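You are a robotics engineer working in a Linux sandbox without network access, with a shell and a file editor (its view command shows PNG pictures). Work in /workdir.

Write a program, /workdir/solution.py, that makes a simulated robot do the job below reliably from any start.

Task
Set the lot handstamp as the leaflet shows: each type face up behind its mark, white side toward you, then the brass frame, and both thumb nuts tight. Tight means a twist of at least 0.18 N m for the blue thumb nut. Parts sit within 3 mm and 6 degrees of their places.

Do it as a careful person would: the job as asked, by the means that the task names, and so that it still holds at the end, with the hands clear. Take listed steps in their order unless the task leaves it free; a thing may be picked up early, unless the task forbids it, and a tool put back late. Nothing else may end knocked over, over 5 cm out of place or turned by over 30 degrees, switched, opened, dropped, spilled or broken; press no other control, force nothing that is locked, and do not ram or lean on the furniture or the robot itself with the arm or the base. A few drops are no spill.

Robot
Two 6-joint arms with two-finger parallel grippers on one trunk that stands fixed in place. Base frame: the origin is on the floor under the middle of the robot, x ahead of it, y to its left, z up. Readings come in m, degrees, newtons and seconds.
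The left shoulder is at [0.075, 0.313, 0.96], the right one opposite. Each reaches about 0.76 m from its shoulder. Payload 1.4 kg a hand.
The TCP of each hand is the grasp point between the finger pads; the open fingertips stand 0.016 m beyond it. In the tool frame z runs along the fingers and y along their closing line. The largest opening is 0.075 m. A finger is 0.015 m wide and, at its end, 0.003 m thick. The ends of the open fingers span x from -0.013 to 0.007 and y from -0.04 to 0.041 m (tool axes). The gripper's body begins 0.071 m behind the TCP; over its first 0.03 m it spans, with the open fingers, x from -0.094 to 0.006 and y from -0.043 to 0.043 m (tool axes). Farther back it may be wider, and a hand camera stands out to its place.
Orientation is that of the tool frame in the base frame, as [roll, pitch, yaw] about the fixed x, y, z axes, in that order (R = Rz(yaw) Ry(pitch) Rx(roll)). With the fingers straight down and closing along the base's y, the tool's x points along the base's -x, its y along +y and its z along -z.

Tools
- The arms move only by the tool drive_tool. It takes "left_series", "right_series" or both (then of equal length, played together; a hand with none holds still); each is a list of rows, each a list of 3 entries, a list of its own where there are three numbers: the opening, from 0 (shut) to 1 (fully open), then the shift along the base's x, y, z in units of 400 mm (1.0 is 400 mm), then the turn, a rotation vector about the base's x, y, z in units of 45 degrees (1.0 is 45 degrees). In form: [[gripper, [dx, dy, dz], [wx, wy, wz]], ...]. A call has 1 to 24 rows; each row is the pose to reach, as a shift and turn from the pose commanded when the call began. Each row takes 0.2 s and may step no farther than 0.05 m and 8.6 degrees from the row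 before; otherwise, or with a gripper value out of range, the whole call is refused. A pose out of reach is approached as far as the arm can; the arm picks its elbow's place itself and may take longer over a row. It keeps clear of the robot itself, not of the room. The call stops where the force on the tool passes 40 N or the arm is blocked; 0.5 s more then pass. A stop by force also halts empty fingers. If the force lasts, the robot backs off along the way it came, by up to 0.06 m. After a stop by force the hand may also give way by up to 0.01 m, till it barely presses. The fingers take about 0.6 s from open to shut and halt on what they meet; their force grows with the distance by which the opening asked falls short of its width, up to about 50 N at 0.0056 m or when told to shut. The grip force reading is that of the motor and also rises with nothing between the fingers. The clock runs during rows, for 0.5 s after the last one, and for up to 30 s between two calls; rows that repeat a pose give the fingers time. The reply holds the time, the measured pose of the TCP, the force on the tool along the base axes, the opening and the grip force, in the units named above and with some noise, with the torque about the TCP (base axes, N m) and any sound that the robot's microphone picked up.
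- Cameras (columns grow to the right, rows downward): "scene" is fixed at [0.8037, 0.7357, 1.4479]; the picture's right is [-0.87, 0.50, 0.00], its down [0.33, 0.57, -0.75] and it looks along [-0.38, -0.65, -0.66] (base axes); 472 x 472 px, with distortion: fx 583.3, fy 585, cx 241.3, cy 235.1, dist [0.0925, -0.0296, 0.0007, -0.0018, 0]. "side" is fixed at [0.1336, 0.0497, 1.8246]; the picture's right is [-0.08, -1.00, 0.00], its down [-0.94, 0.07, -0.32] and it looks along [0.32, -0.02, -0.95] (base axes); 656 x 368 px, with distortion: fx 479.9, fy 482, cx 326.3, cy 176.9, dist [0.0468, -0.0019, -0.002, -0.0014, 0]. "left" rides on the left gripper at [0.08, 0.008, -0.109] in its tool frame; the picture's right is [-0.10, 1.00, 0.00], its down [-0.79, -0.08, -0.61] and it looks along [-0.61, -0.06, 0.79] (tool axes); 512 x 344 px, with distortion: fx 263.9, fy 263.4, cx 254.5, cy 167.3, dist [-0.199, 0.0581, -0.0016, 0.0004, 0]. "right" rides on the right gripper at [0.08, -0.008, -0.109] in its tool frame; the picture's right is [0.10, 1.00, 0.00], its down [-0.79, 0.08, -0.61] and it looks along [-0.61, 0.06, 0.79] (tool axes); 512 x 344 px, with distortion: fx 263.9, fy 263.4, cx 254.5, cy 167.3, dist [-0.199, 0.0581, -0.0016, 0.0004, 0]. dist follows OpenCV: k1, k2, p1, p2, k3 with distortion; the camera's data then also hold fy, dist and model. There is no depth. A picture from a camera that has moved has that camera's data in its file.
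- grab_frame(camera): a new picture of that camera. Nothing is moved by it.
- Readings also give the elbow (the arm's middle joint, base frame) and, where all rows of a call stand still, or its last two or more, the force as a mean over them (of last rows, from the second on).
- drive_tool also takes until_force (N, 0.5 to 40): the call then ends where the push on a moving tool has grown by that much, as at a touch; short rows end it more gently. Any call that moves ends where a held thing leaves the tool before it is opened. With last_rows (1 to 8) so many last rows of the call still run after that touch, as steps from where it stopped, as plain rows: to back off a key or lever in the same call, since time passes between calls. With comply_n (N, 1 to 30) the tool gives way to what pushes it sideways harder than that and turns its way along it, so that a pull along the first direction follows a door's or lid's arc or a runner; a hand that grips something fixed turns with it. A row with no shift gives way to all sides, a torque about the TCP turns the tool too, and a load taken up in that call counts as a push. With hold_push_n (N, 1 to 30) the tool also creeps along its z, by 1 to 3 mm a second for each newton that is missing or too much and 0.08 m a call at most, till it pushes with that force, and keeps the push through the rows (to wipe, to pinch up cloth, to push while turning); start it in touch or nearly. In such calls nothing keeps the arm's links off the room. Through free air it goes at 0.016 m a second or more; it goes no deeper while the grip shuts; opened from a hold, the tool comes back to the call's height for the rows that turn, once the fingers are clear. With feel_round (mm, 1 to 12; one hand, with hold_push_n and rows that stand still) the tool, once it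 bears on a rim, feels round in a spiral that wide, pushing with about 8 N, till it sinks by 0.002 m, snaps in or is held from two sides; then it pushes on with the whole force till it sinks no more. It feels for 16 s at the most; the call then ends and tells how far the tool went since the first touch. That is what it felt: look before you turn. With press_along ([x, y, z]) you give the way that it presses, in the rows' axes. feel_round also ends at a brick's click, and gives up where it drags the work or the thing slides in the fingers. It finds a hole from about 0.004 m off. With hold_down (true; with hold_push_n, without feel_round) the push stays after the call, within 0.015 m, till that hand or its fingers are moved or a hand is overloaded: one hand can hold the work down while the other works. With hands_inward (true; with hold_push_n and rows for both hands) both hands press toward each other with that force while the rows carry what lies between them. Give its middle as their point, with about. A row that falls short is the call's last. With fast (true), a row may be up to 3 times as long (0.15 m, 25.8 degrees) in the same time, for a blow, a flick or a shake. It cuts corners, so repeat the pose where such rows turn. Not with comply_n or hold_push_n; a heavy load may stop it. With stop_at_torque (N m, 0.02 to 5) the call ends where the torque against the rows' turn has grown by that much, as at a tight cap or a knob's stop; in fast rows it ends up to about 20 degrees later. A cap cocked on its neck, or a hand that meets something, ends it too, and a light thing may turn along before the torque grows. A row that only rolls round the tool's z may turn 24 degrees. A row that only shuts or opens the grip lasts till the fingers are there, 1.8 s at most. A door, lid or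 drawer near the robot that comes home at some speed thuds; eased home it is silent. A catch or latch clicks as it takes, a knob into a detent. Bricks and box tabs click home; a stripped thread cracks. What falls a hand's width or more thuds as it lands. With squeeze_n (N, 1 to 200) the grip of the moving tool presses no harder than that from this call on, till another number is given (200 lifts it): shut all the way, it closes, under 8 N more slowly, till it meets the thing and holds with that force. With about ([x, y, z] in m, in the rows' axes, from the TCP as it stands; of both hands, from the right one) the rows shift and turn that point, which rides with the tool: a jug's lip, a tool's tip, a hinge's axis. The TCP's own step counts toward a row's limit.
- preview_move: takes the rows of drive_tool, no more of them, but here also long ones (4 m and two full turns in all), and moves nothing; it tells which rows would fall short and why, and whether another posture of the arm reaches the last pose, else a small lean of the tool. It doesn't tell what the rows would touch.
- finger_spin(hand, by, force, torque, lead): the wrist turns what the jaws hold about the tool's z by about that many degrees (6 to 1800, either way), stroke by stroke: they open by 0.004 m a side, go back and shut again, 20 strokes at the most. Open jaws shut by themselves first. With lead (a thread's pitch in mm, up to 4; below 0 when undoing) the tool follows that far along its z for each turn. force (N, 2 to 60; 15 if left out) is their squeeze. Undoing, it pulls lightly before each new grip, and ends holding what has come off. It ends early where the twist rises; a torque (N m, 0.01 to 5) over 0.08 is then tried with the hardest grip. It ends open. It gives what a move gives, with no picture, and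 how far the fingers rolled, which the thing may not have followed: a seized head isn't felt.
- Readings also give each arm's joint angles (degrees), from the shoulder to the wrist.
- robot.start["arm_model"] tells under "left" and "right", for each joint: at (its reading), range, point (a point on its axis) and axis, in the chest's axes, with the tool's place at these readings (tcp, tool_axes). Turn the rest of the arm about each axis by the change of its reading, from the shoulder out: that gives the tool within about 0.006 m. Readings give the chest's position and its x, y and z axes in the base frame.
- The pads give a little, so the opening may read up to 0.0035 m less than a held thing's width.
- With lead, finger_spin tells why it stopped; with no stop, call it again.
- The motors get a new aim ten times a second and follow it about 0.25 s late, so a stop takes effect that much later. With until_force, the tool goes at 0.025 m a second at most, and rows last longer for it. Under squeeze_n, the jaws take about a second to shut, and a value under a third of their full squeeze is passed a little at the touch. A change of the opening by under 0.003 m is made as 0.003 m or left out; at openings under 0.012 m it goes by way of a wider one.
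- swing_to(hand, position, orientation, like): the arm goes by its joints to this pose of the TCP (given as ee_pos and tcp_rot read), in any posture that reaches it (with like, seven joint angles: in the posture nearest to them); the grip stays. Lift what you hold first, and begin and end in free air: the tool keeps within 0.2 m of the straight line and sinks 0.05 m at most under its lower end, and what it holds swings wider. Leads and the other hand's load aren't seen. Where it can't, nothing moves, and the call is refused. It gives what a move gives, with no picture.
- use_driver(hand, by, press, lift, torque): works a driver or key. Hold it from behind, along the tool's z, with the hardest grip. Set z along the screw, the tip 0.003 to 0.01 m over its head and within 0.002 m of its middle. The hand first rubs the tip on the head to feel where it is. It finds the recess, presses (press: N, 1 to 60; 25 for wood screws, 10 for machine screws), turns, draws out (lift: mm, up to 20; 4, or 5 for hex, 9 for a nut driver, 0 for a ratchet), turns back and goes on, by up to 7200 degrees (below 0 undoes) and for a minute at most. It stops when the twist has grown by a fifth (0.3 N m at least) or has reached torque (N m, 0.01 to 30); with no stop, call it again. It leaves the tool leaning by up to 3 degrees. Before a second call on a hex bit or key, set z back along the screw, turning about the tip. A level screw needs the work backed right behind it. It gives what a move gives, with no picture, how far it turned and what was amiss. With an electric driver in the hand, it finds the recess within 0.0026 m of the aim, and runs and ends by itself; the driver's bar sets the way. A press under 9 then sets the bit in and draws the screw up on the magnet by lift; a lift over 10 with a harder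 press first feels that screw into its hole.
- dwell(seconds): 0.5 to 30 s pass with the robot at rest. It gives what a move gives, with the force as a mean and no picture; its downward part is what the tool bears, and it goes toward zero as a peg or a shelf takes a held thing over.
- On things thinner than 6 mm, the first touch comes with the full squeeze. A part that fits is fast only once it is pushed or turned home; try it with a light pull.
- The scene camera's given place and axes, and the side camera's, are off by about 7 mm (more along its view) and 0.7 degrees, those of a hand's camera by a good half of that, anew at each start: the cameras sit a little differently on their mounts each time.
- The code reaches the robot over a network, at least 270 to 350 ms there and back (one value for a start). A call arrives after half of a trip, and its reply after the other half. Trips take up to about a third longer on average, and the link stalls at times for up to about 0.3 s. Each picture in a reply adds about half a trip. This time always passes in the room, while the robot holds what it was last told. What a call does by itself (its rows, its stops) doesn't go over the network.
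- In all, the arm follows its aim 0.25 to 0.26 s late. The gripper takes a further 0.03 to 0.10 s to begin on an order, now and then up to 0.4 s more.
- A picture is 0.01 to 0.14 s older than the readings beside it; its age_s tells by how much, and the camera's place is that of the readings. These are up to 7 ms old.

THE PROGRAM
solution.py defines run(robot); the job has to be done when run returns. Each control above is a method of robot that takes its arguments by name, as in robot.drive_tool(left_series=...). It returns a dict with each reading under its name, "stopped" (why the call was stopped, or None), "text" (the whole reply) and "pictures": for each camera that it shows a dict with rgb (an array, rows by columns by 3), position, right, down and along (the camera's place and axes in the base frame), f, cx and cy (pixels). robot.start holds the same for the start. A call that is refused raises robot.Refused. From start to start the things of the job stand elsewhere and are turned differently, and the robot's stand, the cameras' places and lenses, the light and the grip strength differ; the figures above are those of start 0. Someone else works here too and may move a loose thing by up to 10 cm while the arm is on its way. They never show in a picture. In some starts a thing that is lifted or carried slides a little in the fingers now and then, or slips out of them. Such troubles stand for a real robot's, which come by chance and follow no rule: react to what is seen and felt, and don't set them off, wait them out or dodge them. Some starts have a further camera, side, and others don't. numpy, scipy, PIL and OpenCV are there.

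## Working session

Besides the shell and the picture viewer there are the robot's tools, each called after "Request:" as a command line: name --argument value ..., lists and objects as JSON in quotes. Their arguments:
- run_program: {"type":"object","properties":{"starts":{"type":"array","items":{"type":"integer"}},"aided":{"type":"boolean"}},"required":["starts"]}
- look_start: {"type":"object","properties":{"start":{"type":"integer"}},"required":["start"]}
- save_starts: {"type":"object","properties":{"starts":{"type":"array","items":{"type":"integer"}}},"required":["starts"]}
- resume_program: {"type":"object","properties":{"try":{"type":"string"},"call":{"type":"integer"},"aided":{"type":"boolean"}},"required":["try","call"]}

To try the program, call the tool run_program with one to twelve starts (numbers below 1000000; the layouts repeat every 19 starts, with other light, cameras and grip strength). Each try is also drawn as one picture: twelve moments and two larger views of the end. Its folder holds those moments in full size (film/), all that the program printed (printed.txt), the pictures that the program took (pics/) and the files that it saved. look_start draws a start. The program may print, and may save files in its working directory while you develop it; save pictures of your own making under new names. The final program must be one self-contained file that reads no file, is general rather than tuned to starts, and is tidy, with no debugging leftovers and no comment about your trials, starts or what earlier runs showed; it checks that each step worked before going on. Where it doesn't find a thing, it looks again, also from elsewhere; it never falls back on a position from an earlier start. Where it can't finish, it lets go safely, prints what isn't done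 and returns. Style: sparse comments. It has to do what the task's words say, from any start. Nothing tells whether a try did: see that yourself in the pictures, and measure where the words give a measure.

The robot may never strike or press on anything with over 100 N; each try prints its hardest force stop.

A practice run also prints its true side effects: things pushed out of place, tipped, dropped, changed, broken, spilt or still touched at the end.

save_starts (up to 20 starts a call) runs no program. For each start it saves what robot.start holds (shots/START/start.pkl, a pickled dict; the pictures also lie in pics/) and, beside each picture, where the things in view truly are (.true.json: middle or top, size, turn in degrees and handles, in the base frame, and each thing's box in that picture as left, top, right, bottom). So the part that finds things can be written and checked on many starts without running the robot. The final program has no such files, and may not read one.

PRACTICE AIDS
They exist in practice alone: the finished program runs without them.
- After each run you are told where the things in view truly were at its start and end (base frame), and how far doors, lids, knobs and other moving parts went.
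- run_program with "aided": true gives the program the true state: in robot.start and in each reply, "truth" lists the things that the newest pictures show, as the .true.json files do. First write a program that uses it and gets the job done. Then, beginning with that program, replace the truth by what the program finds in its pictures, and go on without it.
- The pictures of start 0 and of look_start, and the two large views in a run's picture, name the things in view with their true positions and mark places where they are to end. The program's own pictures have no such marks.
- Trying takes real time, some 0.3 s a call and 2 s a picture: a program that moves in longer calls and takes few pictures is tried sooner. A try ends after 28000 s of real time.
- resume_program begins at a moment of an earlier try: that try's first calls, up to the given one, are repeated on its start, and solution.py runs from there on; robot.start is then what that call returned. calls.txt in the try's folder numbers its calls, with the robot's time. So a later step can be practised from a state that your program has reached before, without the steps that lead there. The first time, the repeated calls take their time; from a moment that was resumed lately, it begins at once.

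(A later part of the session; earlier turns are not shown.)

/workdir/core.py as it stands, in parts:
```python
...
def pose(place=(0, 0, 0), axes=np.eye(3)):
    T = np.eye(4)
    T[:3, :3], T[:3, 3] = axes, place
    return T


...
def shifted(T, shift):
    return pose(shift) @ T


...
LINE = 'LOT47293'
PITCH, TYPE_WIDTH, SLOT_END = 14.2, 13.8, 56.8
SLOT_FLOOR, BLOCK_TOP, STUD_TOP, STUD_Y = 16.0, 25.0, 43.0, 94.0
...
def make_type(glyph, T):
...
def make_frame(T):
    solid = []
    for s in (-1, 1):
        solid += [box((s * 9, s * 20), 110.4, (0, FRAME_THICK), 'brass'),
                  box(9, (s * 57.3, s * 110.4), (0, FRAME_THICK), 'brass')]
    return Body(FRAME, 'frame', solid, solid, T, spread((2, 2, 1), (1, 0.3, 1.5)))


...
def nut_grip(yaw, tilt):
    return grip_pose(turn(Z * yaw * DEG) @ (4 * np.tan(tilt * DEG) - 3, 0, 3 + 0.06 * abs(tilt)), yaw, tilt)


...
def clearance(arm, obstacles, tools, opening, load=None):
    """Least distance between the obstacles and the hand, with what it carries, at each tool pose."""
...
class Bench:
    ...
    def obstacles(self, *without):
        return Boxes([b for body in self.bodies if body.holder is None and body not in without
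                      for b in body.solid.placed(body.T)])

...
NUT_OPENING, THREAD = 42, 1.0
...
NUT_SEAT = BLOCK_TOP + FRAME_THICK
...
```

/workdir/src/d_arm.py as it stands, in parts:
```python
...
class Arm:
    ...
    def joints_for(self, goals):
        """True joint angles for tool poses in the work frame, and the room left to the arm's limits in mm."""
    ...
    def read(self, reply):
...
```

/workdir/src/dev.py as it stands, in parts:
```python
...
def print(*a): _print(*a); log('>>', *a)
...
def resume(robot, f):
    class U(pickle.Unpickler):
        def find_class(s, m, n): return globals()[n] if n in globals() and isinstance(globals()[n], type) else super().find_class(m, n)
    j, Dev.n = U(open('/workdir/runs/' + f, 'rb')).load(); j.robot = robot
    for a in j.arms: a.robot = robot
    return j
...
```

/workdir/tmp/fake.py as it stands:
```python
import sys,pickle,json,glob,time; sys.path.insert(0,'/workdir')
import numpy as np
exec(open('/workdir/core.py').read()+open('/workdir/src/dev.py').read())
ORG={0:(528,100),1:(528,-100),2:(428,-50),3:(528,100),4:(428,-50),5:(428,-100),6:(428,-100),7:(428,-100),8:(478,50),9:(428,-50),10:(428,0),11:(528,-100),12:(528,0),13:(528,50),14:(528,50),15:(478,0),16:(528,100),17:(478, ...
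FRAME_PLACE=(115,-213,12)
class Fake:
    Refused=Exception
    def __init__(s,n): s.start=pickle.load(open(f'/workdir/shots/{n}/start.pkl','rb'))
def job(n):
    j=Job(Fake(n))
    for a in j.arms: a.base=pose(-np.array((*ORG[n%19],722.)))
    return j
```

```bash
cd /workdir && grep -n "checkpoint\|>>" runs/037_start111/trace.txt; awk '/checkpoint c261/,/checkpoint c530/' runs/037_start111/trace.txt | cut -c1-200 | head -220
```

```text
1:checkpoint c0 call 0
18:checkpoint c22 call 22
20:checkpoint c22 call 22
35:checkpoint c45 call 45
59:checkpoint c90 call 90
83:checkpoint c134 call 134
100:checkpoint c162 call 162
115:checkpoint c188 call 188
130:checkpoint c211 call 211
145:checkpoint c233 call 233
164:checkpoint c259 call 259
177:checkpoint c261 call 261
191:>> Trouble: the brass frame is not where it was
215:checkpoint c322 call 322
239:checkpoint c334 call 334
353:checkpoint c530 call 530
366:>> Trouble: no room to turn a nut
368:>> Trouble: no room to turn a nut
370:>> Trouble: no room to turn a nut
372:>> Trouble: no room to turn a nut
374:>> Trouble: no room to turn a nut
376:>> Trouble: no room to turn a nut
378:>> Trouble: no room to turn a nut
380:>> Trouble: no room to turn a nut
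382:>> Stopped: no room to turn a nut
383:checkpoint c554 call 554
386:checkpoint c554 call 554
388:>> Not done: 1 tight nuts
checkpoint c261 call 261
  pick right brass frame[115.5 -212.8 11.1 | 0.0 -0.2 0.3] y90 t34 c7.2
    k088 r t559 0.60 [1.5 -2.2 0.8 | 0.7 -0.2 0.2] block:93/40 frame:62/219  
    k089 r t563 0.70 [-1.1 -0.7 -0.8 | -0.2 -0.2 0.0] block:62/7 frame:75/227  
     send 2 [111.6 -221.1 26.6 | 10.8 -36.0 91.3] F[-3.1, -0.9, 1.7] M[0.07, -0.09, -0.03] o40.0 f55
    k090 r t568 0.65 [0.3 -0.5 0.4 | 0.0 -0.2 -0.1] block:66/6 frame:61/206  
    k091 r t571 0.79 [-0.9 0.4 -2.5 | 0.0 0.2 0.1] block:85/49 frame:65/140 held [115.4 -213.0 52.2 | 0.0 -0.1 -0.3]  TRUE[-0.4 -0.   0.8] y0 t0/0
  put right [-125.0 0.0 -12.0 | 0.0 0.0 -10.0]
    k092 r t577 0.83 [-2.3 2.0 -2.5 | -0.2 0.1 0.4] block:78/251 frame:78/243 held [-125.3 2.8 29.5 | 1.5 15.7 -9.6]  TRUE[ 0.3 -1.6  1.7] y-0 t16/16
    k093 r t586 0.75 [-0.1 0.5 0.1 | -0.0 0.2 0.0] block:77/245 frame:67/223  
  pick left brass frame[-125.2 -0.9 -12.5 | -0.0 -0.1 -10.0] y90 t10 c0.2
    k094 l t598 0.84 [-0.1 1.0 0.6 | 0.2 -0.1 0.1] block:93/204 frame:55/138  
    k095 l t600 0.82 [0.3 -0.2 0.1 | 0.3 0.1 0.3] block:92/200 frame:24/134  
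   stock -brass frame[-125.4 -2.4 -12.6 | -0.1 -0.0 -10.0]
>> Trouble: the brass frame is not where it was
  clear_hand
  view_from [-125.4   -2.4   15. ] 90
    k096 l t607 0.81 [0.7 -0.2 -0.0 | -0.2 -0.0 -0.2] block:77/244  
    k097 l t607 0.82 [0.1 -0.0 0.1 | -0.0 0.0 -0.0] block:76/249  
   stock +brass frame[-124.8 -1.1 -13.3 | 0.1 0.2 170.0]!
  pick left brass frame[-124.8 -1.1 -13.3 | 0.1 0.2 170.0] y90 t10 c0.2
    k098 l t612 0.77 [-0.7 -0.1 -1.1 | -0.0 -0.2 0.3] block:90/320 frame:66/151  
    k099 l t614 0.78 [-0.5 0.6 -0.7 | 0.0 0.1 -0.1] block:84/261 frame:52/204  
     send 2 [-126.9 -5.3 7.4 | 10.1 9.3 -99.9] F[0.4, -0.7, 0.3] M[-0.01, 0.09, 0.1] o39.6 f55
    k100 l t619 0.68 [0.4 -0.3 -0.9 | -0.0 -0.1 -0.0] block:79/262 frame:56/178  
    k101 l t622 0.84 [-0.5 -0.3 -0.5 | 0.1 0.0 0.0] block:90/328 frame:66/235 held [-126.5 -1.8 31.4 | 0.4 -1.6 170.1]  TRUE[ 1.5 -0.1  0.6] y-0 t0/1
    k102 l t632 0.75 [-1.9 -1.5 0.4 | 0.2 0.1 -0.6] block:100/8 2:100/16 9:90/17 3:56/17 4:72/9 7:71/7 O:91/23 T:50/8 frame:46/192 held [-3.9 1.3 71.7 | 0.8 -0.2 -0.4]  TRUE[ 0.9 -2.2  0.3] y0 t2/1
    k103 l t638 0.75 [-0.2 0.8 0.0 | 0.0 0.2 0.0] block:49/2 2:100/2 9:100/2 3:77/13 L:88/32 4:89/11 7:100/2 O:47/34 T:52/17 frame:61/206 held [-0.8 1.2 56.2 | 0.4 0.4 -0.1]  TRUE[ 0.8 -2.2 -0.2] y0 t
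    k104 l t645 0.69 [-0.2 0.3 0.1 | 0.1 0.1 0.1] block:46/8 2:100/1 9:100/3 3:74/16 L:58/42 4:100/15 7:100/2 O:55/34 T:53/17 frame:47/158 held [-0.1 -0.2 56.2 | 0.6 0.2 0.3]  TRUE[ 1.1 -0.7 -0.2] y-0
     tremble  [2.8 -2.0 53.6 | -0.2 -0.7 -0.3] F[-1.1, -0.1, -3.2] M[0.0, -0.02, -0.03] o39.6 f55
     tremble push [0.9 0.2 49.3 | 0.6 -0.3 -0.2] F[-2.5, 0.7, -1.4] M[0.07, 0.02, -0.04] o39.6 f55
     tremble push [-1.4 1.3 39.8 | 0.9 0.2 0.0] F[-2.7, -0.6, -4.6] M[0.03, -0.02, -0.04] o39.6 f55
     tremble  [0.4 -0.3 44.1 | 0.3 0.2 0.1] F[-2.2, 1.5, -4.0] M[0.04, 0.03, 0.01] o39.6 f55
     tremble push [-0.7 1.9 33.8 | 0.9 0.1 0.1] F[0.5, -1.3, -3.6] M[0.04, -0.01, 0.0] o39.6 f55
     tremble  [0.8 -0.1 27.5 | -0.1 -0.2 0.0] F[-0.8, 0.3, -3.7] M[-0.03, -0.01, 0.01] o39.6 f55
    k105 l t673 0.86 [-0.2 -0.4 -0.1 | -0.4 0.2 0.1] block:98/53 2:100/30 9:100/31 3:100/24 L:82/87 4:30/32 7:82/21 O:93/47 T:95/29 frame:89/90 held [0.5 -1.5 27.1 | -0.5 0.1 -0.1]  TRUE[ 0.5  0.5 -0.
    k106 l t679 0.82 [0.4 0.7 0.1 | 0.0 -0.0 0.1] block:98/80 2:89/24 9:63/27 3:65/17 4:71/18 7:100/16 O:61/38 T:36/17 frame:100/113  
done set_frame clock 679 cpu 8
checkpoint c322 call 322
  view_from [-0.1 -0.7 46.8] 50
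    k107 l t683 0.74 [1.7 0.0 0.5 | -0.1 -0.3 0.2] block:73/133 frame:76/137  
  offset type L[0.4 -49.6 16.0 | 0.0 0.0 0.0] -> -0.1
  offset type O[0.4 -35.8 16.0 | 0.0 0.0 0.0] -> -0.4
  offset type T[0.4 -21.9 16.0 | 0.0 0.0 0.0] -> -0.8
  offset type 4[0.4 -8.0 16.0 | 0.0 0.0 0.0] -> -1.1
  offset type 7[0.4 6.0 16.0 | 0.0 0.0 0.0] -> -1.2
  offset type 2[0.4 19.4 16.0 | 0.0 0.0 0.0] -> -2.0
  offset type 9[0.4 33.3 16.0 | 0.0 0.0 0.0] -> -2.3
  offset type 3[0.4 48.3 16.0 | 0.0 0.0 0.0] -> -1.5
    k108 l t691 0.72 [-1.1 -1.9 1.4 | -0.2 0.1 -0.3] block:78/59 2:84/24 9:77/25 3:87/22 4:79/16 7:100/13 O:64/46 T:15/11 frame:96/69  
     send 6 [0.2 24.0 54.0 | -8.2 8.1 89.4] F[2.7, -1.9, 0.4] M[0.07, 0.03, 0.01] o15.9 f11
  view_from [ 0.3 -1.  46.7] 50
    k109 l t706 0.78 [1.2 0.9 -0.7 | 0.2 -0.2 0.3] block:76/152 frame:81/159  
  offset type L[0.5 -49.7 16.0 | 0.0 0.0 0.0] -> 0.1
  offset type O[0.5 -36.1 16.0 | 0.0 0.0 0.0] -> -0.5
  offset type T[0.5 -22.3 16.0 | 0.0 0.0 0.0] -> -0.9
  offset type 4[0.5 -8.4 16.0 | 0.0 0.0 0.0] -> -1.1
  offset type 7[0.5 7.0 16.0 | 0.0 0.0 0.0] -> 0.1
  offset type 2[0.5 20.8 16.0 | 0.0 0.0 0.0] -> -0.3
  offset type 9[0.5 34.6 16.0 | 0.0 0.0 0.0] -> -0.7
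  offset type 3[0.5 48.5 16.0 | 0.0 0.0 0.0] -> -1.0
done spread_line clock 706 cpu 7
checkpoint c334 call 334
  pick left thumb nut[25.2 -194.6 -0.6 | 0.6 -2.0 -77.1] y60 t40 c3.3
    k110 l t713 0.74 [0.9 2.6 -3.2 | 0.1 0.2 -0.1] block:84/28 nut:100/63  
    k111 l t717 0.75 [-0.9 -0.5 -0.3 | 0.1 -0.1 -0.1] block:62/75 F:78/152 1:72/111 nut:86/40  
     send 2 [15.4 -192.3 18.1 | -6.0 -41.1 -16.2] F[-1.5, 1.7, -0.3] M[0.0, -0.02, -0.01] o24.4 f20
    k112 l t724 0.71 [-0.4 0.3 -0.3 | 0.1 -0.1 -0.0] block:52/85 F:84/91 1:78/86  
    k113 l t726 0.76 [-0.9 0.1 -0.9 | 0.1 0.2 -0.1] block:68/66 F:68/118 1:76/112 nut:95/28 held [24.8 -195.1 42.0 | 0.1 -0.4 -77.0]  TRUE[0.3 0.1 0.5] y80 t1/0
    k114 l t731 0.83 [-0.7 -4.4 2.6 | -0.3 -0.2 -0.2] block:83/60 9:71/85 3:59/73 nut:100/28 held [-0.9 87.1 68.2 | -1.0 1.0 -0.9]  TRUE[0.8 0.8 0.3] y80 t1/1
    k115 l t738 0.80 [0.0 -0.6 0.4 | -0.1 -0.0 0.0] block:80/79 2:80/114 9:70/88 3:75/81 nut:100/27 held [1.0 93.1 48.9 | -0.1 0.2 0.2]  TRUE[ 1.   0.9 -0.4] y81 t0/0
    k116 l t745 0.84 [0.1 0.3 -0.3 | 0.0 0.0 0.0] block:75/79 2:87/99 9:67/88 3:74/78 nut:100/26 held [-1.1 93.2 50.5 | -0.1 0.2 -0.2]  TRUE[1.1 0.8 0. ] y80 t0/0
     tremble  [2.7 92.8 44.0 | 0.0 -0.4 -0.1] F[-1.6, 1.3, 0.2] M[-0.01, -0.01, 0.0] o24.4 f21
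     tremble push [2.2 92.7 43.3 | 0.0 -0.4 0.0] F[-0.6, 0.3, 1.4] M[-0.02, -0.05, 0.0] o24.4 f21
     tremble push [2.0 93.5 43.6 | 0.3 -0.6 -0.1] F[-0.4, 0.3, 1.3] M[0.03, -0.04, -0.02] o24.1 f27
     tremble push [0.0 93.2 43.4 | -0.1 -0.5 0.2] F[0.0, 1.0, 1.2] M[0.04, 0.01, 0.01] o24.1 f27
     tremble push [-0.9 92.2 39.6 | -0.3 0.1 -0.3] F[-2.0, 0.7, -0.7] M[0.02, -0.03, -0.01] o24.1 f27
    k117 l t772 0.85 [0.3 0.3 0.1 | 0.0 -0.1 0.1] block:78/91 2:88/103 9:73/87 3:83/74 7:88/83 nut:100/27 frame:75/101 held [-0.5 92.6 39.7 | -0.1 0.0 -0.2]  TRUE[ 0.5  1.4 -0.2] y81 t0/0
  strokes_for [ 0.3 93.6 33. ] -> (left 10 70 -100)
    k118 l t778 0.78 [0.4 0.1 1.1 | -0.2 -0.0 -0.1] block:57/55 3:84/38 nut:100/61  
    k119 l t781 0.70 [0.4 0.8 -0.6 | -0.0 0.1 0.2] block:63/76 2:70/91 9:67/86 3:72/71 nut:100/76  
     send 1 [-1.0 89.8 57.8 | 6.4 -8.7 69.8] F[-2.3, 0.6, 1.1] M[-0.04, -0.02, -0.02] o25.9 f14
     send 26 [0.2 95.8 57.5 | -9.3 -7.5 -99.5] F[-1.6, 0.4, -0.4] M[0.03, 0.04, 0.02] o25.5 f14
     send 1 [-1.0 89.3 59.4 | 6.6 -8.9 70.1] F[-4.2, -0.2, 1.1] M[-0.02, -0.02, 0.05] o24.4 f11
     send 26 [0.8 96.7 58.9 | -9.0 -7.2 -99.5] F[-3.8, 0.1, -0.3] M[-0.03, -0.16, 0.04] o24.8 f11
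    k120 l t819 0.71 [-0.2 -1.1 -0.5 | -0.1 0.1 -0.3] block:60/76 2:75/84 9:70/84 3:74/69 nut:95/74  
     send 1 [-1.4 88.7 58.7 | 6.3 -8.7 69.7] F[0.7, 0.2, 2.0] M[0.0, 0.02, -0.02] o25.9 f14
     send 26 [0.7 95.8 58.2 | -9.1 -7.5 -99.6] F[-1.0, -0.2, -0.3] M[-0.03, 0.06, 0.06] o25.5 f13
     send 1 [-0.7 90.2 59.2 | 6.4 -8.9 70.1] F[-0.4, -1.2, 1.9] M[0.0, -0.04, 0.02] o26.3 f11
     send 26 [0.5 94.7 58.5 | -9.2 -7.6 -99.6] F[-1.3, -0.6, 0.3] M[0.0, 0.02, 0.05] o26.3 f11
    k121 l t858 0.70 [-0.9 0.6 0.4 | 0.1 0.2 0.3] block:58/82 2:71/82 9:69/83 3:75/63 nut:100/72  
     send 1 [-1.3 90.3 58.8 | 6.6 -8.6 70.4] F[-0.9, 0.6, 0.8] M[-0.03, 0.0, 0.01] o26.3 f13
     send 26 [-0.3 96.6 58.1 | -9.4 -7.1 -99.5] F[-4.7, -0.3, 0.9] M[0.02, -0.15, 0.05] o25.9 f13
     send 1 [-1.4 89.7 56.9 | 6.7 -8.7 69.9] F[-3.4, 0.0, 0.2] M[-0.03, 0.0, 0.03] o25.2 f12
   STOP stopped in row 12 (left hand): the torque grew by the amount asked; the commanded pose is now the measured one
     send 26 [-5.6 91.8 57.3 | -0.4 -9.8 -1.1] F[-0.5, 0.2, -0.4] M[-0.07, -0.06, -0.06] o24.8 f9
    k122 l t890 0.72 [1.0 -0.8 0.6 | -0.0 -0.2 -0.3] block:61/77 2:72/88 9:73/83 3:72/72 nut:95/71  
     send 1 [-0.8 88.9 58.8 | 6.4 -8.7 69.5] F[-1.0, -0.2, 1.4] M[-0.05, -0.14, -0.03] o26.3 f14
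   STOP stopped in row 4 (left hand): the torque grew by the amount asked; the commanded pose is now the measured one
     send 26 [-1.6 88.9 58.7 | 5.5 -9.2 63.6] F[1.2, -0.2, 1.0] M[0.03, 0.06, 0.03] o26.3 f14
    k123 l t898 0.70 [-0.2 -0.0 -0.7 | 0.0 0.1 0.0] block:68/75 2:67/89 9:66/83 3:66/71 nut:95/73  
     send 1 [-0.8 89.4 57.7 | 6.4 -8.8 70.2] F[-1.0, -0.2, 1.6] M[-0.01, 0.03, 0.03] o25.9 f14
     send 26 [0.7 96.6 57.2 | -9.3 -7.9 -99.4] F[-3.9, 0.8, 0.0] M[-0.04, -0.1, 0.03] o25.9 f14
     send 1 [-0.6 89.6 57.3 | 6.3 -8.7 69.9] F[-3.1, 0.0, -0.1] M[-0.01, -0.14, -0.03] o26.3 f13
   STOP stopped in row 9 (left hand): the torque grew by the amount asked; the commanded pose is now the measured one
     send 26 [-3.2 89.4 57.3 | 2.5 -9.9 30.5] F[-1.7, 1.3, -0.9] M[-0.06, -0.03, -0.02] o26.3 f13
    k124 l t929 0.69 [-0.3 -0.3 -0.5 | -0.0 0.1 -0.0] block:63/79 2:67/90 9:68/88 3:68/72 nut:95/74  
     send 1 [-1.1 89.4 56.3 | 6.4 -8.6 69.6] F[-3.2, -0.1, -0.5] M[-0.03, -0.14, -0.03] o26.3 f14
   STOP stopped in row 5 (left hand): the torque grew by the amount asked; the commanded pose is now the measured one
     send 26 [-2.6 88.5 56.5 | 4.0 -9.4 48.0] F[-0.8, 0.3, -0.6] M[-0.02, 0.02, -0.02] o26.3 f14
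    k125 l t938 0.69 [0.1 0.1 -0.1 | 0.0 -0.0 0.1] block:50/86 2:67/84 9:69/87 3:70/72 nut:100/74  
     send 1 [-0.7 89.9 57.3 | 6.5 -8.8 70.2] F[-3.5, 0.0, -0.4] M[-0.03, -0.09, 0.04] o25.5 f7
     send 26 [0.4 95.6 56.5 | -9.4 -7.6 -99.4] F[-2.6, 0.0, -0.2] M[-0.03, -0.05, 0.0] o25.2 f10
     send 1 [-1.0 89.7 56.8 | 6.4 -8.8 70.1] F[0.7, -1.3, 1.8] M[0.01, 0.06, 0.01] o26.3 f11
     send 26 [0.2 95.9 56.2 | -9.4 -7.5 -99.3] F[-2.0, -0.7, 0.3] M[0.03, 0.11, 0.04] o26.3 f10
    k126 l t978 0.69 [0.4 -0.3 -0.0 | 0.1 -0.1 -0.0] block:54/82 2:63/89 9:65/88 3:67/72 nut:100/71  
     send 1 [-0.2 90.5 55.9 | 6.5 -8.9 69.9] F[-1.4, -0.6, 0.6] M[0.04, 0.03, 0.04] o26.3 f12
     send 26 [0.2 94.9 55.1 | -9.6 -8.0 -99.5] F[-1.7, -0.2, 1.2] M[-0.02, 0.07, 0.04] o26.3 f12
     send 1 [-0.2 90.1 55.8 | 6.3 -8.9 69.9] F[-1.4, -1.3, 0.0] M[0.0, 0.01, -0.05] o25.9 f8
     send 26 [0.7 95.7 55.5 | -9.3 -7.6 -99.2] F[-1.7, 0.0, 1.2] M[-0.08, -0.01, 0.07] o24.8 f10
    k127 l t1016 0.71 [0.2 0.3 0.5 | -0.0 0.0 -0.1] block:56/82 2:67/86 9:64/88 3:70/70 nut:100/66  
     send 1 [-0.2 90.2 56.3 | 6.4 -8.6 70.0] F[2.1, -0.9, 2.7] M[0.06, 0.11, 0.01] o25.5 f13
     send 26 [0.9 95.6 55.5 | -9.3 -7.9 -99.4] F[-2.4, -0.1, 1.1] M[-0.03, -0.01, 0.05] o25.5 f13
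     send 1 [-0.5 90.0 54.1 | 6.3 -8.7 69.9] F[0.1, 0.1, 1.1] M[-0.03, -0.06, -0.03] o26.3 f12
   STOP stopped in row 4 (left hand): the torque grew by the amount asked; the commanded pose is now the measured one
     send 26 [-1.1 88.1 54.0 | 5.7 -9.2 65.0] F[-3.3, 0.6, -3.2] M[0.04, 0.03, 0.0] o26.3 f12
    k128 l t1042 0.71 [-0.3 0.1 -0.3 | 0.1 0.1 -0.0] block:63/79 2:63/87 9:68/88 3:72/74 nut:100/61  
     send 1 [-1.0 89.2 55.1 | 6.2 -8.8 69.8] F[-0.6, 0.1, 0.7] M[0.0, 0.17, 0.0] o25.5 f55
     send 2 [-1.3 89.0 55.2 | 5.9 -8.8 67.1] F[1.7, 0.1, -0.9] M[-0.03, 0.04, 0.03] o25.5 f54
     send 2 [-1.4 89.0 55.2 | 5.8 -8.8 64.6] F[-1.5, -0.6, -0.7] M[-0.02, -0.12, 0.0] o25.5 f56
     send 2 [-1.6 89.1 55.3 | 5.5 -9.0 61.3] F[1.0, 0.3, -0.7] M[0.11, 0.01, 0.02] o25.5 f55
     send 2 [-1.9 89.3 55.1 | 5.1 -9.1 58.2] F[1.6, -0.8, 0.1] M[0.08, 0.2, 0.04] o25.5 f55
     send 2 [-2.1 89.2 55.0 | 4.9 -9.2 55.4] F[-0.3, 0.4, -0.7] M[0.08, 0.18, 0.04] o25.5 f55
     send 2 [-2.3 89.5 55.1 | 4.6 -9.3 52.4] F[0.8, -0.7, 0.8] M[0.12, 0.2, 0.04] o25.5 f55
     send 2 [-2.4 89.6 54.9 | 4.4 -9.3 49.6] F[-1.4, 0.9, -0.9] M[0.05, 0.05, 0.04] o25.5 f55
     send 2 [-2.8 89.0 55.3 | 4.1 -9.5 46.4] F[3.1, -1.1, 1.6] M[0.08, 0.18, 0.05] o25.5 f55
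     send 2 [-2.9 89.6 55.2 | 3.8 -9.7 43.4] F[3.5, -0.9, 2.6] M[0.16, 0.29, 0.02] o25.5 f55
     send 2 [-2.8 89.7 55.1 | 3.6 -9.6 41.0] F[-1.1, -1.1, -0.4] M[0.14, 0.16, 0.04] o25.5 f55
     send 2 [-3.2 89.7 55.2 | 3.2 -9.6 37.6] F[1.2, -0.7, -0.1] M[0.06, 0.02, 0.04] o25.5 f55
     send 2 [-3.3 90.4 55.1 | 3.0 -9.7 34.8] F[-0.6, 0.4, -1.0] M[-0.15, 0.02, 0.06] o25.5 f55
     send 1 [-0.9 89.8 55.0 | 6.4 -8.9 69.8] F[0.0, -0.5, 1.0] M[0.02, 0.08, -0.01] o26.3 f13
     send 26 [0.4 95.9 54.9 | -9.2 -7.8 -99.2] F[-1.4, -1.0, 1.5] M[-0.05, 0.1, 0.03] o26.3 f12
     send 1 [-0.4 89.4 53.7 | 6.3 -8.8 70.2] F[-1.8, -0.2, 0.4] M[0.02, 0.02, -0.02] o25.2 f12
   STOP stopped in row 8 (left hand): the torque grew by the amount asked; the commanded pose is now the measured one
     send 26 [-3.9 88.9 53.8 | 2.7 -9.4 33.9] F[-0.3, 0.3, -1.1] M[-0.07, -0.05, -0.02] o24.8 f9
    k129 l t1089 0.69 [0.1 -0.0 0.0 | -0.1 0.2 0.2] block:53/83 2:64/83 9:60/92 3:69/74 nut:100/71  
     send 1 [-0.5 89.8 54.6 | 6.4 -8.6 70.3] F[0.0, -0.7, 0.2] M[0.06, 0.06, -0.01] o25.2 f55
     send 2 [-1.1 88.6 54.4 | 6.1 -8.7 68.1] F[0.6, -0.7, 1.3] M[0.06, 0.09, 0.09] o25.2 f55
     send 2 [-1.4 89.0 54.4 | 5.7 -9.0 65.1] F[2.5, -2.2, 1.5] M[0.18, 0.21, 0.14] o25.2 f55
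     send 2 [-1.5 88.5 54.4 | 5.5 -9.0 62.7] F[-0.4, -1.5, -0.3] M[0.1, 0.16, 0.19] o25.2 f56
     send 2 [-1.7 89.0 54.8 | 5.3 -9.1 59.8] F[0.3, -1.2, -0.1] M[0.13, 0.18, 0.17] o25.2 f55
     send 2 [-1.9 89.0 54.7 | 5.1 -9.1 56.6] F[-0.9, -1.6, -1.2] M[0.04, 0.1, 0.21] o25.2 f55
     send 2 [-2.0 89.0 54.8 | 4.9 -9.2 54.1] F[-0.6, -1.5, -0.9] M[0.1, 0.12, 0.21] o25.2 f54
     send 2 [-2.2 89.2 54.8 | 4.5 -9.2 51.2] F[-1.1, -1.6, -0.9] M[0.26, 0.16, 0.27] o25.2 f55
     send 2 [-2.4 89.2 54.8 | 4.3 -9.3 48.2] F[-0.3, -1.4, -0.7] M[0.13, 0.08, 0.27] o25.2 f55
     send 2 [-2.6 89.4 54.3 | 4.1 -9.3 45.5] F[-1.3, -0.2, 0.4] M[0.09, 0.0, 0.29] o25.2 f55
     send 2 [-2.7 89.7 54.5 | 3.8 -9.3 42.5] F[0.5, -1.9, -0.7] M[0.18, 0.04, 0.33] o25.2 f55
     send 2 [-2.9 89.9 54.7 | 3.4 -9.4 39.9] F[-0.7, -1.0, 0.0] M[0.09, 0.0, 0.34] o25.2 f55
     send 2 [-3.2 89.7 54.7 | 3.1 -9.5 37.0] F[-0.4, -2.2, -1.5] M[0.25, 0.06, 0.35] o25.2 f55
     send 1 [-1.1 89.0 54.2 | 6.3 -8.7 69.6] F[-0.2, -0.6, -0.2] M[0.04, 0.19, -0.02] o25.9 f55
     send 2 [-1.3 88.5 54.3 | 6.2 -8.7 69.0] F[0.6, -0.8, 0.4] M[0.17, 0.06, 0.3] o25.9 f55
     send 2 [-1.5 87.8 54.5 | 6.0 -8.7 66.8] F[-0.2, -1.6, 1.7] M[0.14, 0.19, 0.45] o25.9 f55
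     send 2 [-1.8 87.7 54.5 | 5.7 -8.8 64.0] F[1.4, -1.7, 0.4] M[0.2, 0.13, 0.45] o25.9 f55
     send 2 [-2.0 88.5 54.0 | 5.4 -8.9 61.1] F[-0.5, 0.2, 1.4] M[0.07, 0.09, 0.4] o25.9 f55
     send 2 [-1.7 89.2 54.5 | 5.2 -9.1 58.1] F[0.9, -1.6, 0.7] M[0.06, 0.07, 0.41] o25.5 f54
     send 2 [-1.7 89.0 54.3 | 5.0 -9.3 54.8] F[0.9, -0.5, 0.0] M[0.04, 0.13, 0.41] o25.5 f55
     send 2 [-1.7 89.6 54.2 | 4.7 -9.5 51.6] F[-1.0, -0.1, 0.5] M[0.07, 0.19, 0.3] o25.5 f55
     send 2 [-1.5 90.0 54.3 | 4.4 -9.7 47.9] F[0.7, -0.9, -0.7] M[0.03, 0.04, 0.25] o25.2 f55
     send 2 [-0.9 90.5 54.0 | 4.0 -9.9 44.3] F[-0.3, 0.0, -0.7] M[0.09, 0.14, 0.19] o24.8 f55
     send 2 [-0.6 91.4 54.3 | 3.7 -10.0 41.0] F[0.7, -0.9, -0.3] M[0.12, 0.16, 0.04] o24.4 f55
     send 2 [-0.7 90.7 54.5 | 3.5 -10.2 39.0] F[1.5, 0.1, -0.4] M[0.04, 0.19, 0.25] o24.1 f55
     send 2 [-0.5 91.3 53.9 | 3.2 -10.2 37.2] F[1.1, -0.1, 0.0] M[-0.11, -0.13, 0.46] o24.1 f55
     send 1 [-0.8 89.9 53.7 | 6.2 -8.9 69.9] F[-1.8, 1.2, -0.1] M[-0.2, -0.2, -0.01] o25.5 f55
     send 2 [-0.8 89.4 53.9 | 6.2 -8.8 69.5] F[-0.7, -0.4, -0.4] M[-0.04, -0.18, 0.34] o25.5 f55
     send 2 [-1.1 88.6 53.7 | 6.0 -8.9 67.5] F[-0.6, -0.3, 0.6] M[-0.07, -0.17, 0.53] o25.5 f55
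done fit_nut clock 1138 cpu 9
checkpoint c530 call 530
```

```bash
cd /workdir && cat > tmp/p3.py <<'E'
exec(open('/workdir/tmp/fake.py').read())
def scene(n):
    j=job(n)
    for i,g in enumerate(LINE):
        b=make_type(g,pose((0,(i-3.5)*PITCH,SLOT_FLOOR))); b.seated=True; j.bodies.append(b)
    f=make_frame(pose(Z*BLOCK_TOP)); f.seated=True; j.bodies.append(f)
    return j
yaws=np.arange(-180,181,10)
def table(j,stud):
    ob=j.obstacles()
    for arm,tilt in itertools.product(j.arms,(-20,-10,0,10,20,30,40)):
        tools=pose((0,stud,NUT_SEAT))@np.array([nut_grip(y,tilt) for y in yaws])
        room=arm.joints_for(np.array([tools,shifted(tools,Z*45)]))[1].min(0)
        c=clearance(arm,ob,tools,NUT_OPENING)
        s=''.join(' ' if r<6 else 'x' if k<0 else '-' if k<2 else str(min(int(r/5),9)) for r,k in zip(room,c))
        if s.strip(' x'): print('  ',arm.side[0],'%3d'%tilt,'|'+s+'|')
if __name__=='__main__':
  for n in (0,12,13,1):
    j=scene(n)
    for stud in (94,-94):
        print(ORG[n],stud)
        table(j,stud)
  j=resume(Fake(111),'037_start111/c530.ck'); table(j,-94)
E
python tmp/p3.py
```

```text
(528, 100) 94
   l -20 |     ---51               x899-       |
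   l -10 |     599741             x68971       |
   l   0 |     399875432xx  xxxxx567995        |
   l  10 |      68899999999999999999883        |
   l  20 |      4799999999999999999986         |
   l  30 |       --9-----------------3         |
   l  40 |       --------------------          |
(528, 100) -94
   l -20 |   -                      22         |
   l -10 |   1                       1         |
   l  20 |           233444321                 |
   l  30 |         3------------               |
   l  40 |        --------------               |
   r -20 |         11                      -   |
   r  20 |                  1222221            |
   r  30 |                -----------2         |
   r  40 |               --------------        |
(528, 0) 94
   l -20 |    ---                  x681        |
   l -10 |    563                  367         |
   l   0 |    3432                1345         |
   l  10 |    -22223333333333333332222         |
   l  20 |      13467999999999986531           |
   l  30 |       --9---------------            |
   l  40 |       x-----------------            |
   r  30 |                      -              |
   r  40 |                  ---------          |
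(528, 0) -94
   l  30 |             ---                     |
   l  40 |          ---------                  |
   r -20 |        186-                  ---    |
   r -10 |         763                  365    |
   r   0 |         5431                2343    |
   r  10 |         222223333333333333322221    |
   r  20 |           13568999999999976431      |
   r  30 |            ---------------9--       |
   r  40 |            ------------------       |
(528, 50) 94
   l -20 |    ----                 x895        |
   l -10 |    28853               x5794        |
   l   0 |     6765321          x345782        |
   l  10 |     46666666667776666666666         |
   l  20 |     x4579999999999999997643         |
   l  30 |       --9-----------------          |
   l  40 |       -------------------           |
   r  40 |                     ----            |
(528, 50) -94
   l  30 |          ----------                 |
   l  40 |         ------------                |
   r -20 |         54                    ---   |
   r -10 |         33                     32   |
   r   0 |         2                      1    |
   r  20 |              134567787765421        |
   r  30 |              -------------6-        |
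   r  40 |             ----------------        |
(528, -100) 94
   l -20 |   -                      11         |
   l  20 |            1222221                  |
   l  30 |         2-----------                |
   l  40 |        --------------               |
   r -20 |         22                      -   |
   r -10 |         1                       1   |
   r  20 |                 123444332           |
   r  30 |               ------------3         |
   r  40 |               --------------        |
(528, -100) -94
   r -20 |       -998-               15---     |
   r -10 |       179863             247995     |
   r   0 |        5997654-x--  xx234578993     |
   r  10 |        38899999999999999999886      |
   r  20 |         6899999999999999999974      |
   r  30 |         3-----------------9--       |
   r  40 |          --------------------       |
   l -20 |   -                       -         |
   l  20 |               -                     |
   l  30 |          -----------                |
   l  40 |         -------------               |
   r -20 |          -                      -   |
   r -10 |          -                      -   |
   r  20 |                 ----------          |
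   r  30 |               --------------        |
   r  40 |               --------------        |
```

```bash
cd /workdir && grep -n "checkpoint\|>>" runs/037_start103/trace.txt | head -20; awk '/checkpoint c25 /,/checkpoint c107/' runs/037_start103/trace.txt | cut -c1-220 | head -120
```

```text
1:checkpoint c0 call 0
18:checkpoint c21 call 21
24:checkpoint c25 call 25
28:>> Trouble: the type 3 is not where it was
40:>> Trouble: the type 3 is not where it was
48:>> Trouble: the type 3 is not where it was
56:>> Trouble: the type 3 is not where it was
103:checkpoint c107 call 107
107:>> Trouble: the type 9 is not where it was
118:>> Trouble: the type 9 is not where it was
142:checkpoint c153 call 153
157:checkpoint c176 call 176
172:checkpoint c201 call 201
187:checkpoint c221 call 221
211:checkpoint c263 call 263
214:>> Trouble: unseen
248:checkpoint c310 call 310
264:checkpoint c333 call 333
277:checkpoint c335 call 335
278:>> Trouble: no way to take the brass frame
checkpoint c25 call 25
  pick left type 3[17.4 261.4 -0.9 | -1.0 0.5 1.9] y-90 t0 c0.2
    k011 l t57 0.69 [1.6 -1.0 0.4 | -0.3 -0.1 -0.3] block:70/22 3:40/51  
    k012 l t62 0.69 [-0.5 -0.1 -0.0 | -0.1 0.2 0.1] block:100/12 E:82/72 3:40/63 7:70/56 5:57/87  
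>> Trouble: the type 3 is not where it was
  clear_hand
  check_line
  view_from [ 17.5 261.8  17.8] 55
    k013 l t71 0.74 [-1.2 -1.6 -1.4 | 0.0 0.1 -0.1] block:89/84 3:59/115  
    k014 l t71 0.78 [-0.0 0.1 -0.0 | -0.0 0.0 0.0] block:84/84 3:54/97  
   stock -type 5[16.8 305.2 -0.6 | -0.2 1.4 0.6] +type 7[12.3 303.7 -0.0 | 0.0 0.0 48.0]!
  pick left type 3[17.2 261.3 -0.9 | 0.4 1.4 1.2] y-90 t0 c0.0
    k015 l t79 0.62 [1.2 2.0 0.4 | -0.1 -0.1 0.4] block:84/20 3:31/56  
    k016 l t79 0.68 [0.2 0.0 -0.1 | -0.1 0.1 -0.0] block:69/20 3:33/55  
   stock -type 7[12.3 303.7 -0.0 | 0.0 0.0 48.0] +type 5[18.6 305.3 -0.1 | -0.2 -2.5 0.8]!
    k017 l t84 0.73 [-0.9 0.6 -0.4 | 0.0 0.3 0.0] E:79/78 3:39/60 7:74/53 5:69/79  
>> Trouble: the type 3 is not where it was
  clear_hand
  check_line
  view_from [ 17.7 261.1  17.8] 55
    k018 l t94 0.77 [0.1 -1.0 0.8 | 0.2 -0.2 -0.1] block:91/94 3:58/96  
  pick left type 3[17.0 261.2 -1.0 | 0.4 1.7 0.9] y-90 t0 c0.0
    k019 l t102 0.71 [0.8 1.0 0.1 | -0.0 -0.1 0.0] block:86/22 3:36/55  
    k020 l t106 0.70 [-1.0 0.8 -0.7 | 0.0 0.3 0.1] E:68/69 3:41/60 7:77/63 5:65/68  
>> Trouble: the type 3 is not where it was
  clear_hand
  check_line
  view_from [ 17.6 261.1  17.7] 55
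    k021 l t116 0.79 [-0.2 -1.0 0.6 | -0.0 -0.1 0.0] block:85/97 3:59/101  
  pick left type 3[17.0 261.3 -1.1 | 0.6 1.8 1.2] y-90 t0 c0.0
    k022 l t124 0.69 [1.0 -1.4 -0.2 | -0.1 -0.1 -0.3] block:68/22 3:41/44  
    k023 l t130 0.68 [-1.1 0.7 -1.7 | 0.0 0.4 0.1] E:71/76 3:36/61 7:79/73 5:68/64  
>> Trouble: the type 3 is not where it was
  clear_hand
  check_line
  view_from [-10   0  15] 90
    k024 l t139 0.70 [-5.2 -2.6 -2.1 | 0.4 -0.2 -0.2] block:89/492  
    k025 l t139 0.82 [0.1 0.0 0.0 | -0.0 -0.1 0.0] block:86/415 ?:42/31  
   stock +type ?[-14.9 -38.6 38.1 | -89.4 -66.0 -75.7]
  view_from [ -9.5 -20.9  35.1] 55
    k026 l t147 0.83 [0.4 1.9 -1.5 | 0.1 0.1 0.3] block:85/483 ?:37/35  
  view_from [ -9.5 -20.9  35.1] 55
    k027 l t152 0.85 [-0.4 0.4 -0.3 | 0.1 0.1 -0.0] block:90/483 ?:37/35  
    k028 l t152 0.82 [-0.0 -0.1 -0.0 | -0.0 -0.0 -0.0] block:89/474 ?:37/35 ?:32/31  
   stock +type ?[28.6 -33.2 38.4 | 78.5 -75.1 66.7]
  view_from [ -9.5 -20.9  35.1] 55
    k029 l t158 0.80 [0.2 1.2 -0.8 | 0.1 -0.0 0.1] block:83/411 ?:27/41 ?:62/22  
   stock -type ?[-14.9 -38.6 38.1 | -89.4 -66.0 -75.7]
  view_from [ 29.7 -51.   35.2] 55
    k030 l t164 0.85 [-2.4 -1.7 -0.2 | -0.0 0.0 -0.3] block:86/376 ?:25/36  
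    k031 l t164 0.84 [0.0 0.2 0.0 | -0.0 -0.0 0.0] block:91/301 ?:35/30  
   stock -type ?[28.9 -32.6 38.2 | 77.6 -75.7 67.3] +type ?[-4.3 -46.2 31.5 | -0.2 128.0 125.3]
  view_from [ -4.1 -27.5  31.1] 55
    k032 l t170 0.83 [1.3 1.9 -0.3 | 0.1 -0.2 0.4] block:90/481 ?:37/39  
    k033 l t170 0.85 [-0.0 -0.1 0.0 | -0.0 -0.0 -0.0] block:87/476 ?:26/35  
   stock +type ?[49.8 -39.2 7.0 | -4.3 -124.2 125.9]
  view_from [ -4.1 -27.5  31.1] 55
    k034 l t177 0.78 [-0.4 -0.6 -0.4 | 0.1 0.1 -0.0] block:86/399 ?:0/25  
    k035 l t177 0.80 [-0.1 -0.1 -0.0 | 0.0 -0.0 0.0] block:85/397 ?:0/27  
   stock -type ?[49.8 -39.2 7.0 | -4.3 -124.2 125.9] +type ?[24.8 -98.9 37.7 | -66.6 84.0 54.0]
  view_from [ -4.1 -27.5  31.1] 55
    k036 l t183 0.78 [-0.8 -2.0 0.0 | 0.1 -0.3 -0.2] block:90/509 ?:28/27  
   stock -type ?[-4.3 -46.2 31.5 | -0.2 128.0 125.3] -type ?[24.8 -98.9 37.7 | -66.6 84.0 54.0]
  view_from [-10 145  15] 90
    k037 l t189 0.76 [0.5 0.1 2.3 | -0.2 -0.1 -0.1] block:75/439  
  pick left type 3[16.5 261.3 -0.2 | 0.2 1.3 2.0] y-90 t10 c0.2
    k038 l t197 0.72 [1.7 -1.1 -0.2 | -0.5 -0.1 0.0] 3:48/76  
    k039 l t203 0.73 [-0.4 0.9 -0.3 | -0.1 0.1 0.1] E:84/52 3:55/84 7:76/60 5:80/63  
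     send 2 [18.9 258.6 34.5 | 7.5 8.8 -89.0] F[1.4, 0.4, 0.7] M[0.0, -0.03, -0.01] o15.6 f16
    k040 l t210 0.68 [-2.4 2.1 -0.9 | -0.0 0.5 0.1] E:56/96 2:87/50 3:38/48 7:86/20 5:85/67  
    k041 l t215 0.72 [0.5 -0.6 2.5 | 0.1 0.2 -0.0] 3:78/43 held [17.8 260.5 46.3 | 0.2 0.5 0.9]  TRUE[ 0.1  0.5 -0. ] y0 t0/1
    k042 l t220 0.85 [0.6 0.9 -4.3 | -0.1 0.4 -0.1] block:92/212 3:64/50 held [-0.9 43.4 54.9 | -0.5 4.1 -0.1]  TRUE[-0.4  0.4  0.4] y0 t3/4
    k043 l t229 0.83 [0.9 -1.4 3.5 | -0.6 -0.5 -0.0] block:84/213 3:61/48 held [-1.5 46.7 34.4 | 2.1 3.5 -0.1]  TRUE[-0.6 -0.   0.9] y-0 t3/4
     work [2.2 49.1 16.5 | -0.2 3.7 -0.3] F[3.0, -2.7, 0.2] M[0.0, 0.04, 0.01] o15.6 f16
     work [1.5 52.5 14.7 | -0.4 -0.5 0.0] F[-0.3, -1.0, 1.2] M[-0.05, -0.02, 0.08] o15.6 f16
    k044 l t245 0.67 [-1.1 -2.0 0.8 | -0.4 0.2 0.1] block:68/138 3:82/43 held [-0.3 49.8 15.7 | -1.8 0.3 0.1]  TRUE[ 0.2 -0.4  0.5] y-0 t3/2
    k045 l t249 0.80 [0.9 -0.3 -1.0 | -0.1 -0.1 -0.1] block:74/323 3:44/51  
  offset type 3[-0.1 49.8 15.9 | -0.1 0.0 0.0] -> -0.1
done add_type clock 249 cpu 64
checkpoint c107 call 107
```

```bash
cd /workdir && cat tmp/mm.py; python tmp/mm.py tmp/m.jpg 2 0.9 0 runs/037_start103/k012.jpg runs/037_start103/k025.jpg runs/037_start103/k028.jpg runs/037_start103/k033.jpg
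```

```text
import sys,cv2,numpy as np
# mm.py out cols scale rot files...
out,cols,sc,rot=sys.argv[1],int(sys.argv[2]),float(sys.argv[3]),int(sys.argv[4])
ims=[]
for f in sys.argv[5:]:
    im=cv2.imread(f)
    if rot: im=im[::-1,::-1]
    im=cv2.resize(im,None,fx=sc,fy=sc,interpolation=cv2.INTER_CUBIC)
    cv2.putText(im,f.split('/')[-1],(5,18),0,0.55,(0,255,255),1)
    ims.append(im)
H=max(i.shape[0] for i in ims);W=max(i.shape[1] for i in ims)
rows=(len(ims)+cols-1)//cols
M=np.zeros((H*rows,W*cols,3),np.uint8)
for j,im in enumerate(ims): M[(j//cols)*H:(j//cols)*H+im.shape[0],(j%cols)*W:(j%cols)*W+im.shape[1]]=im
cv2.imwrite(out,M)
```

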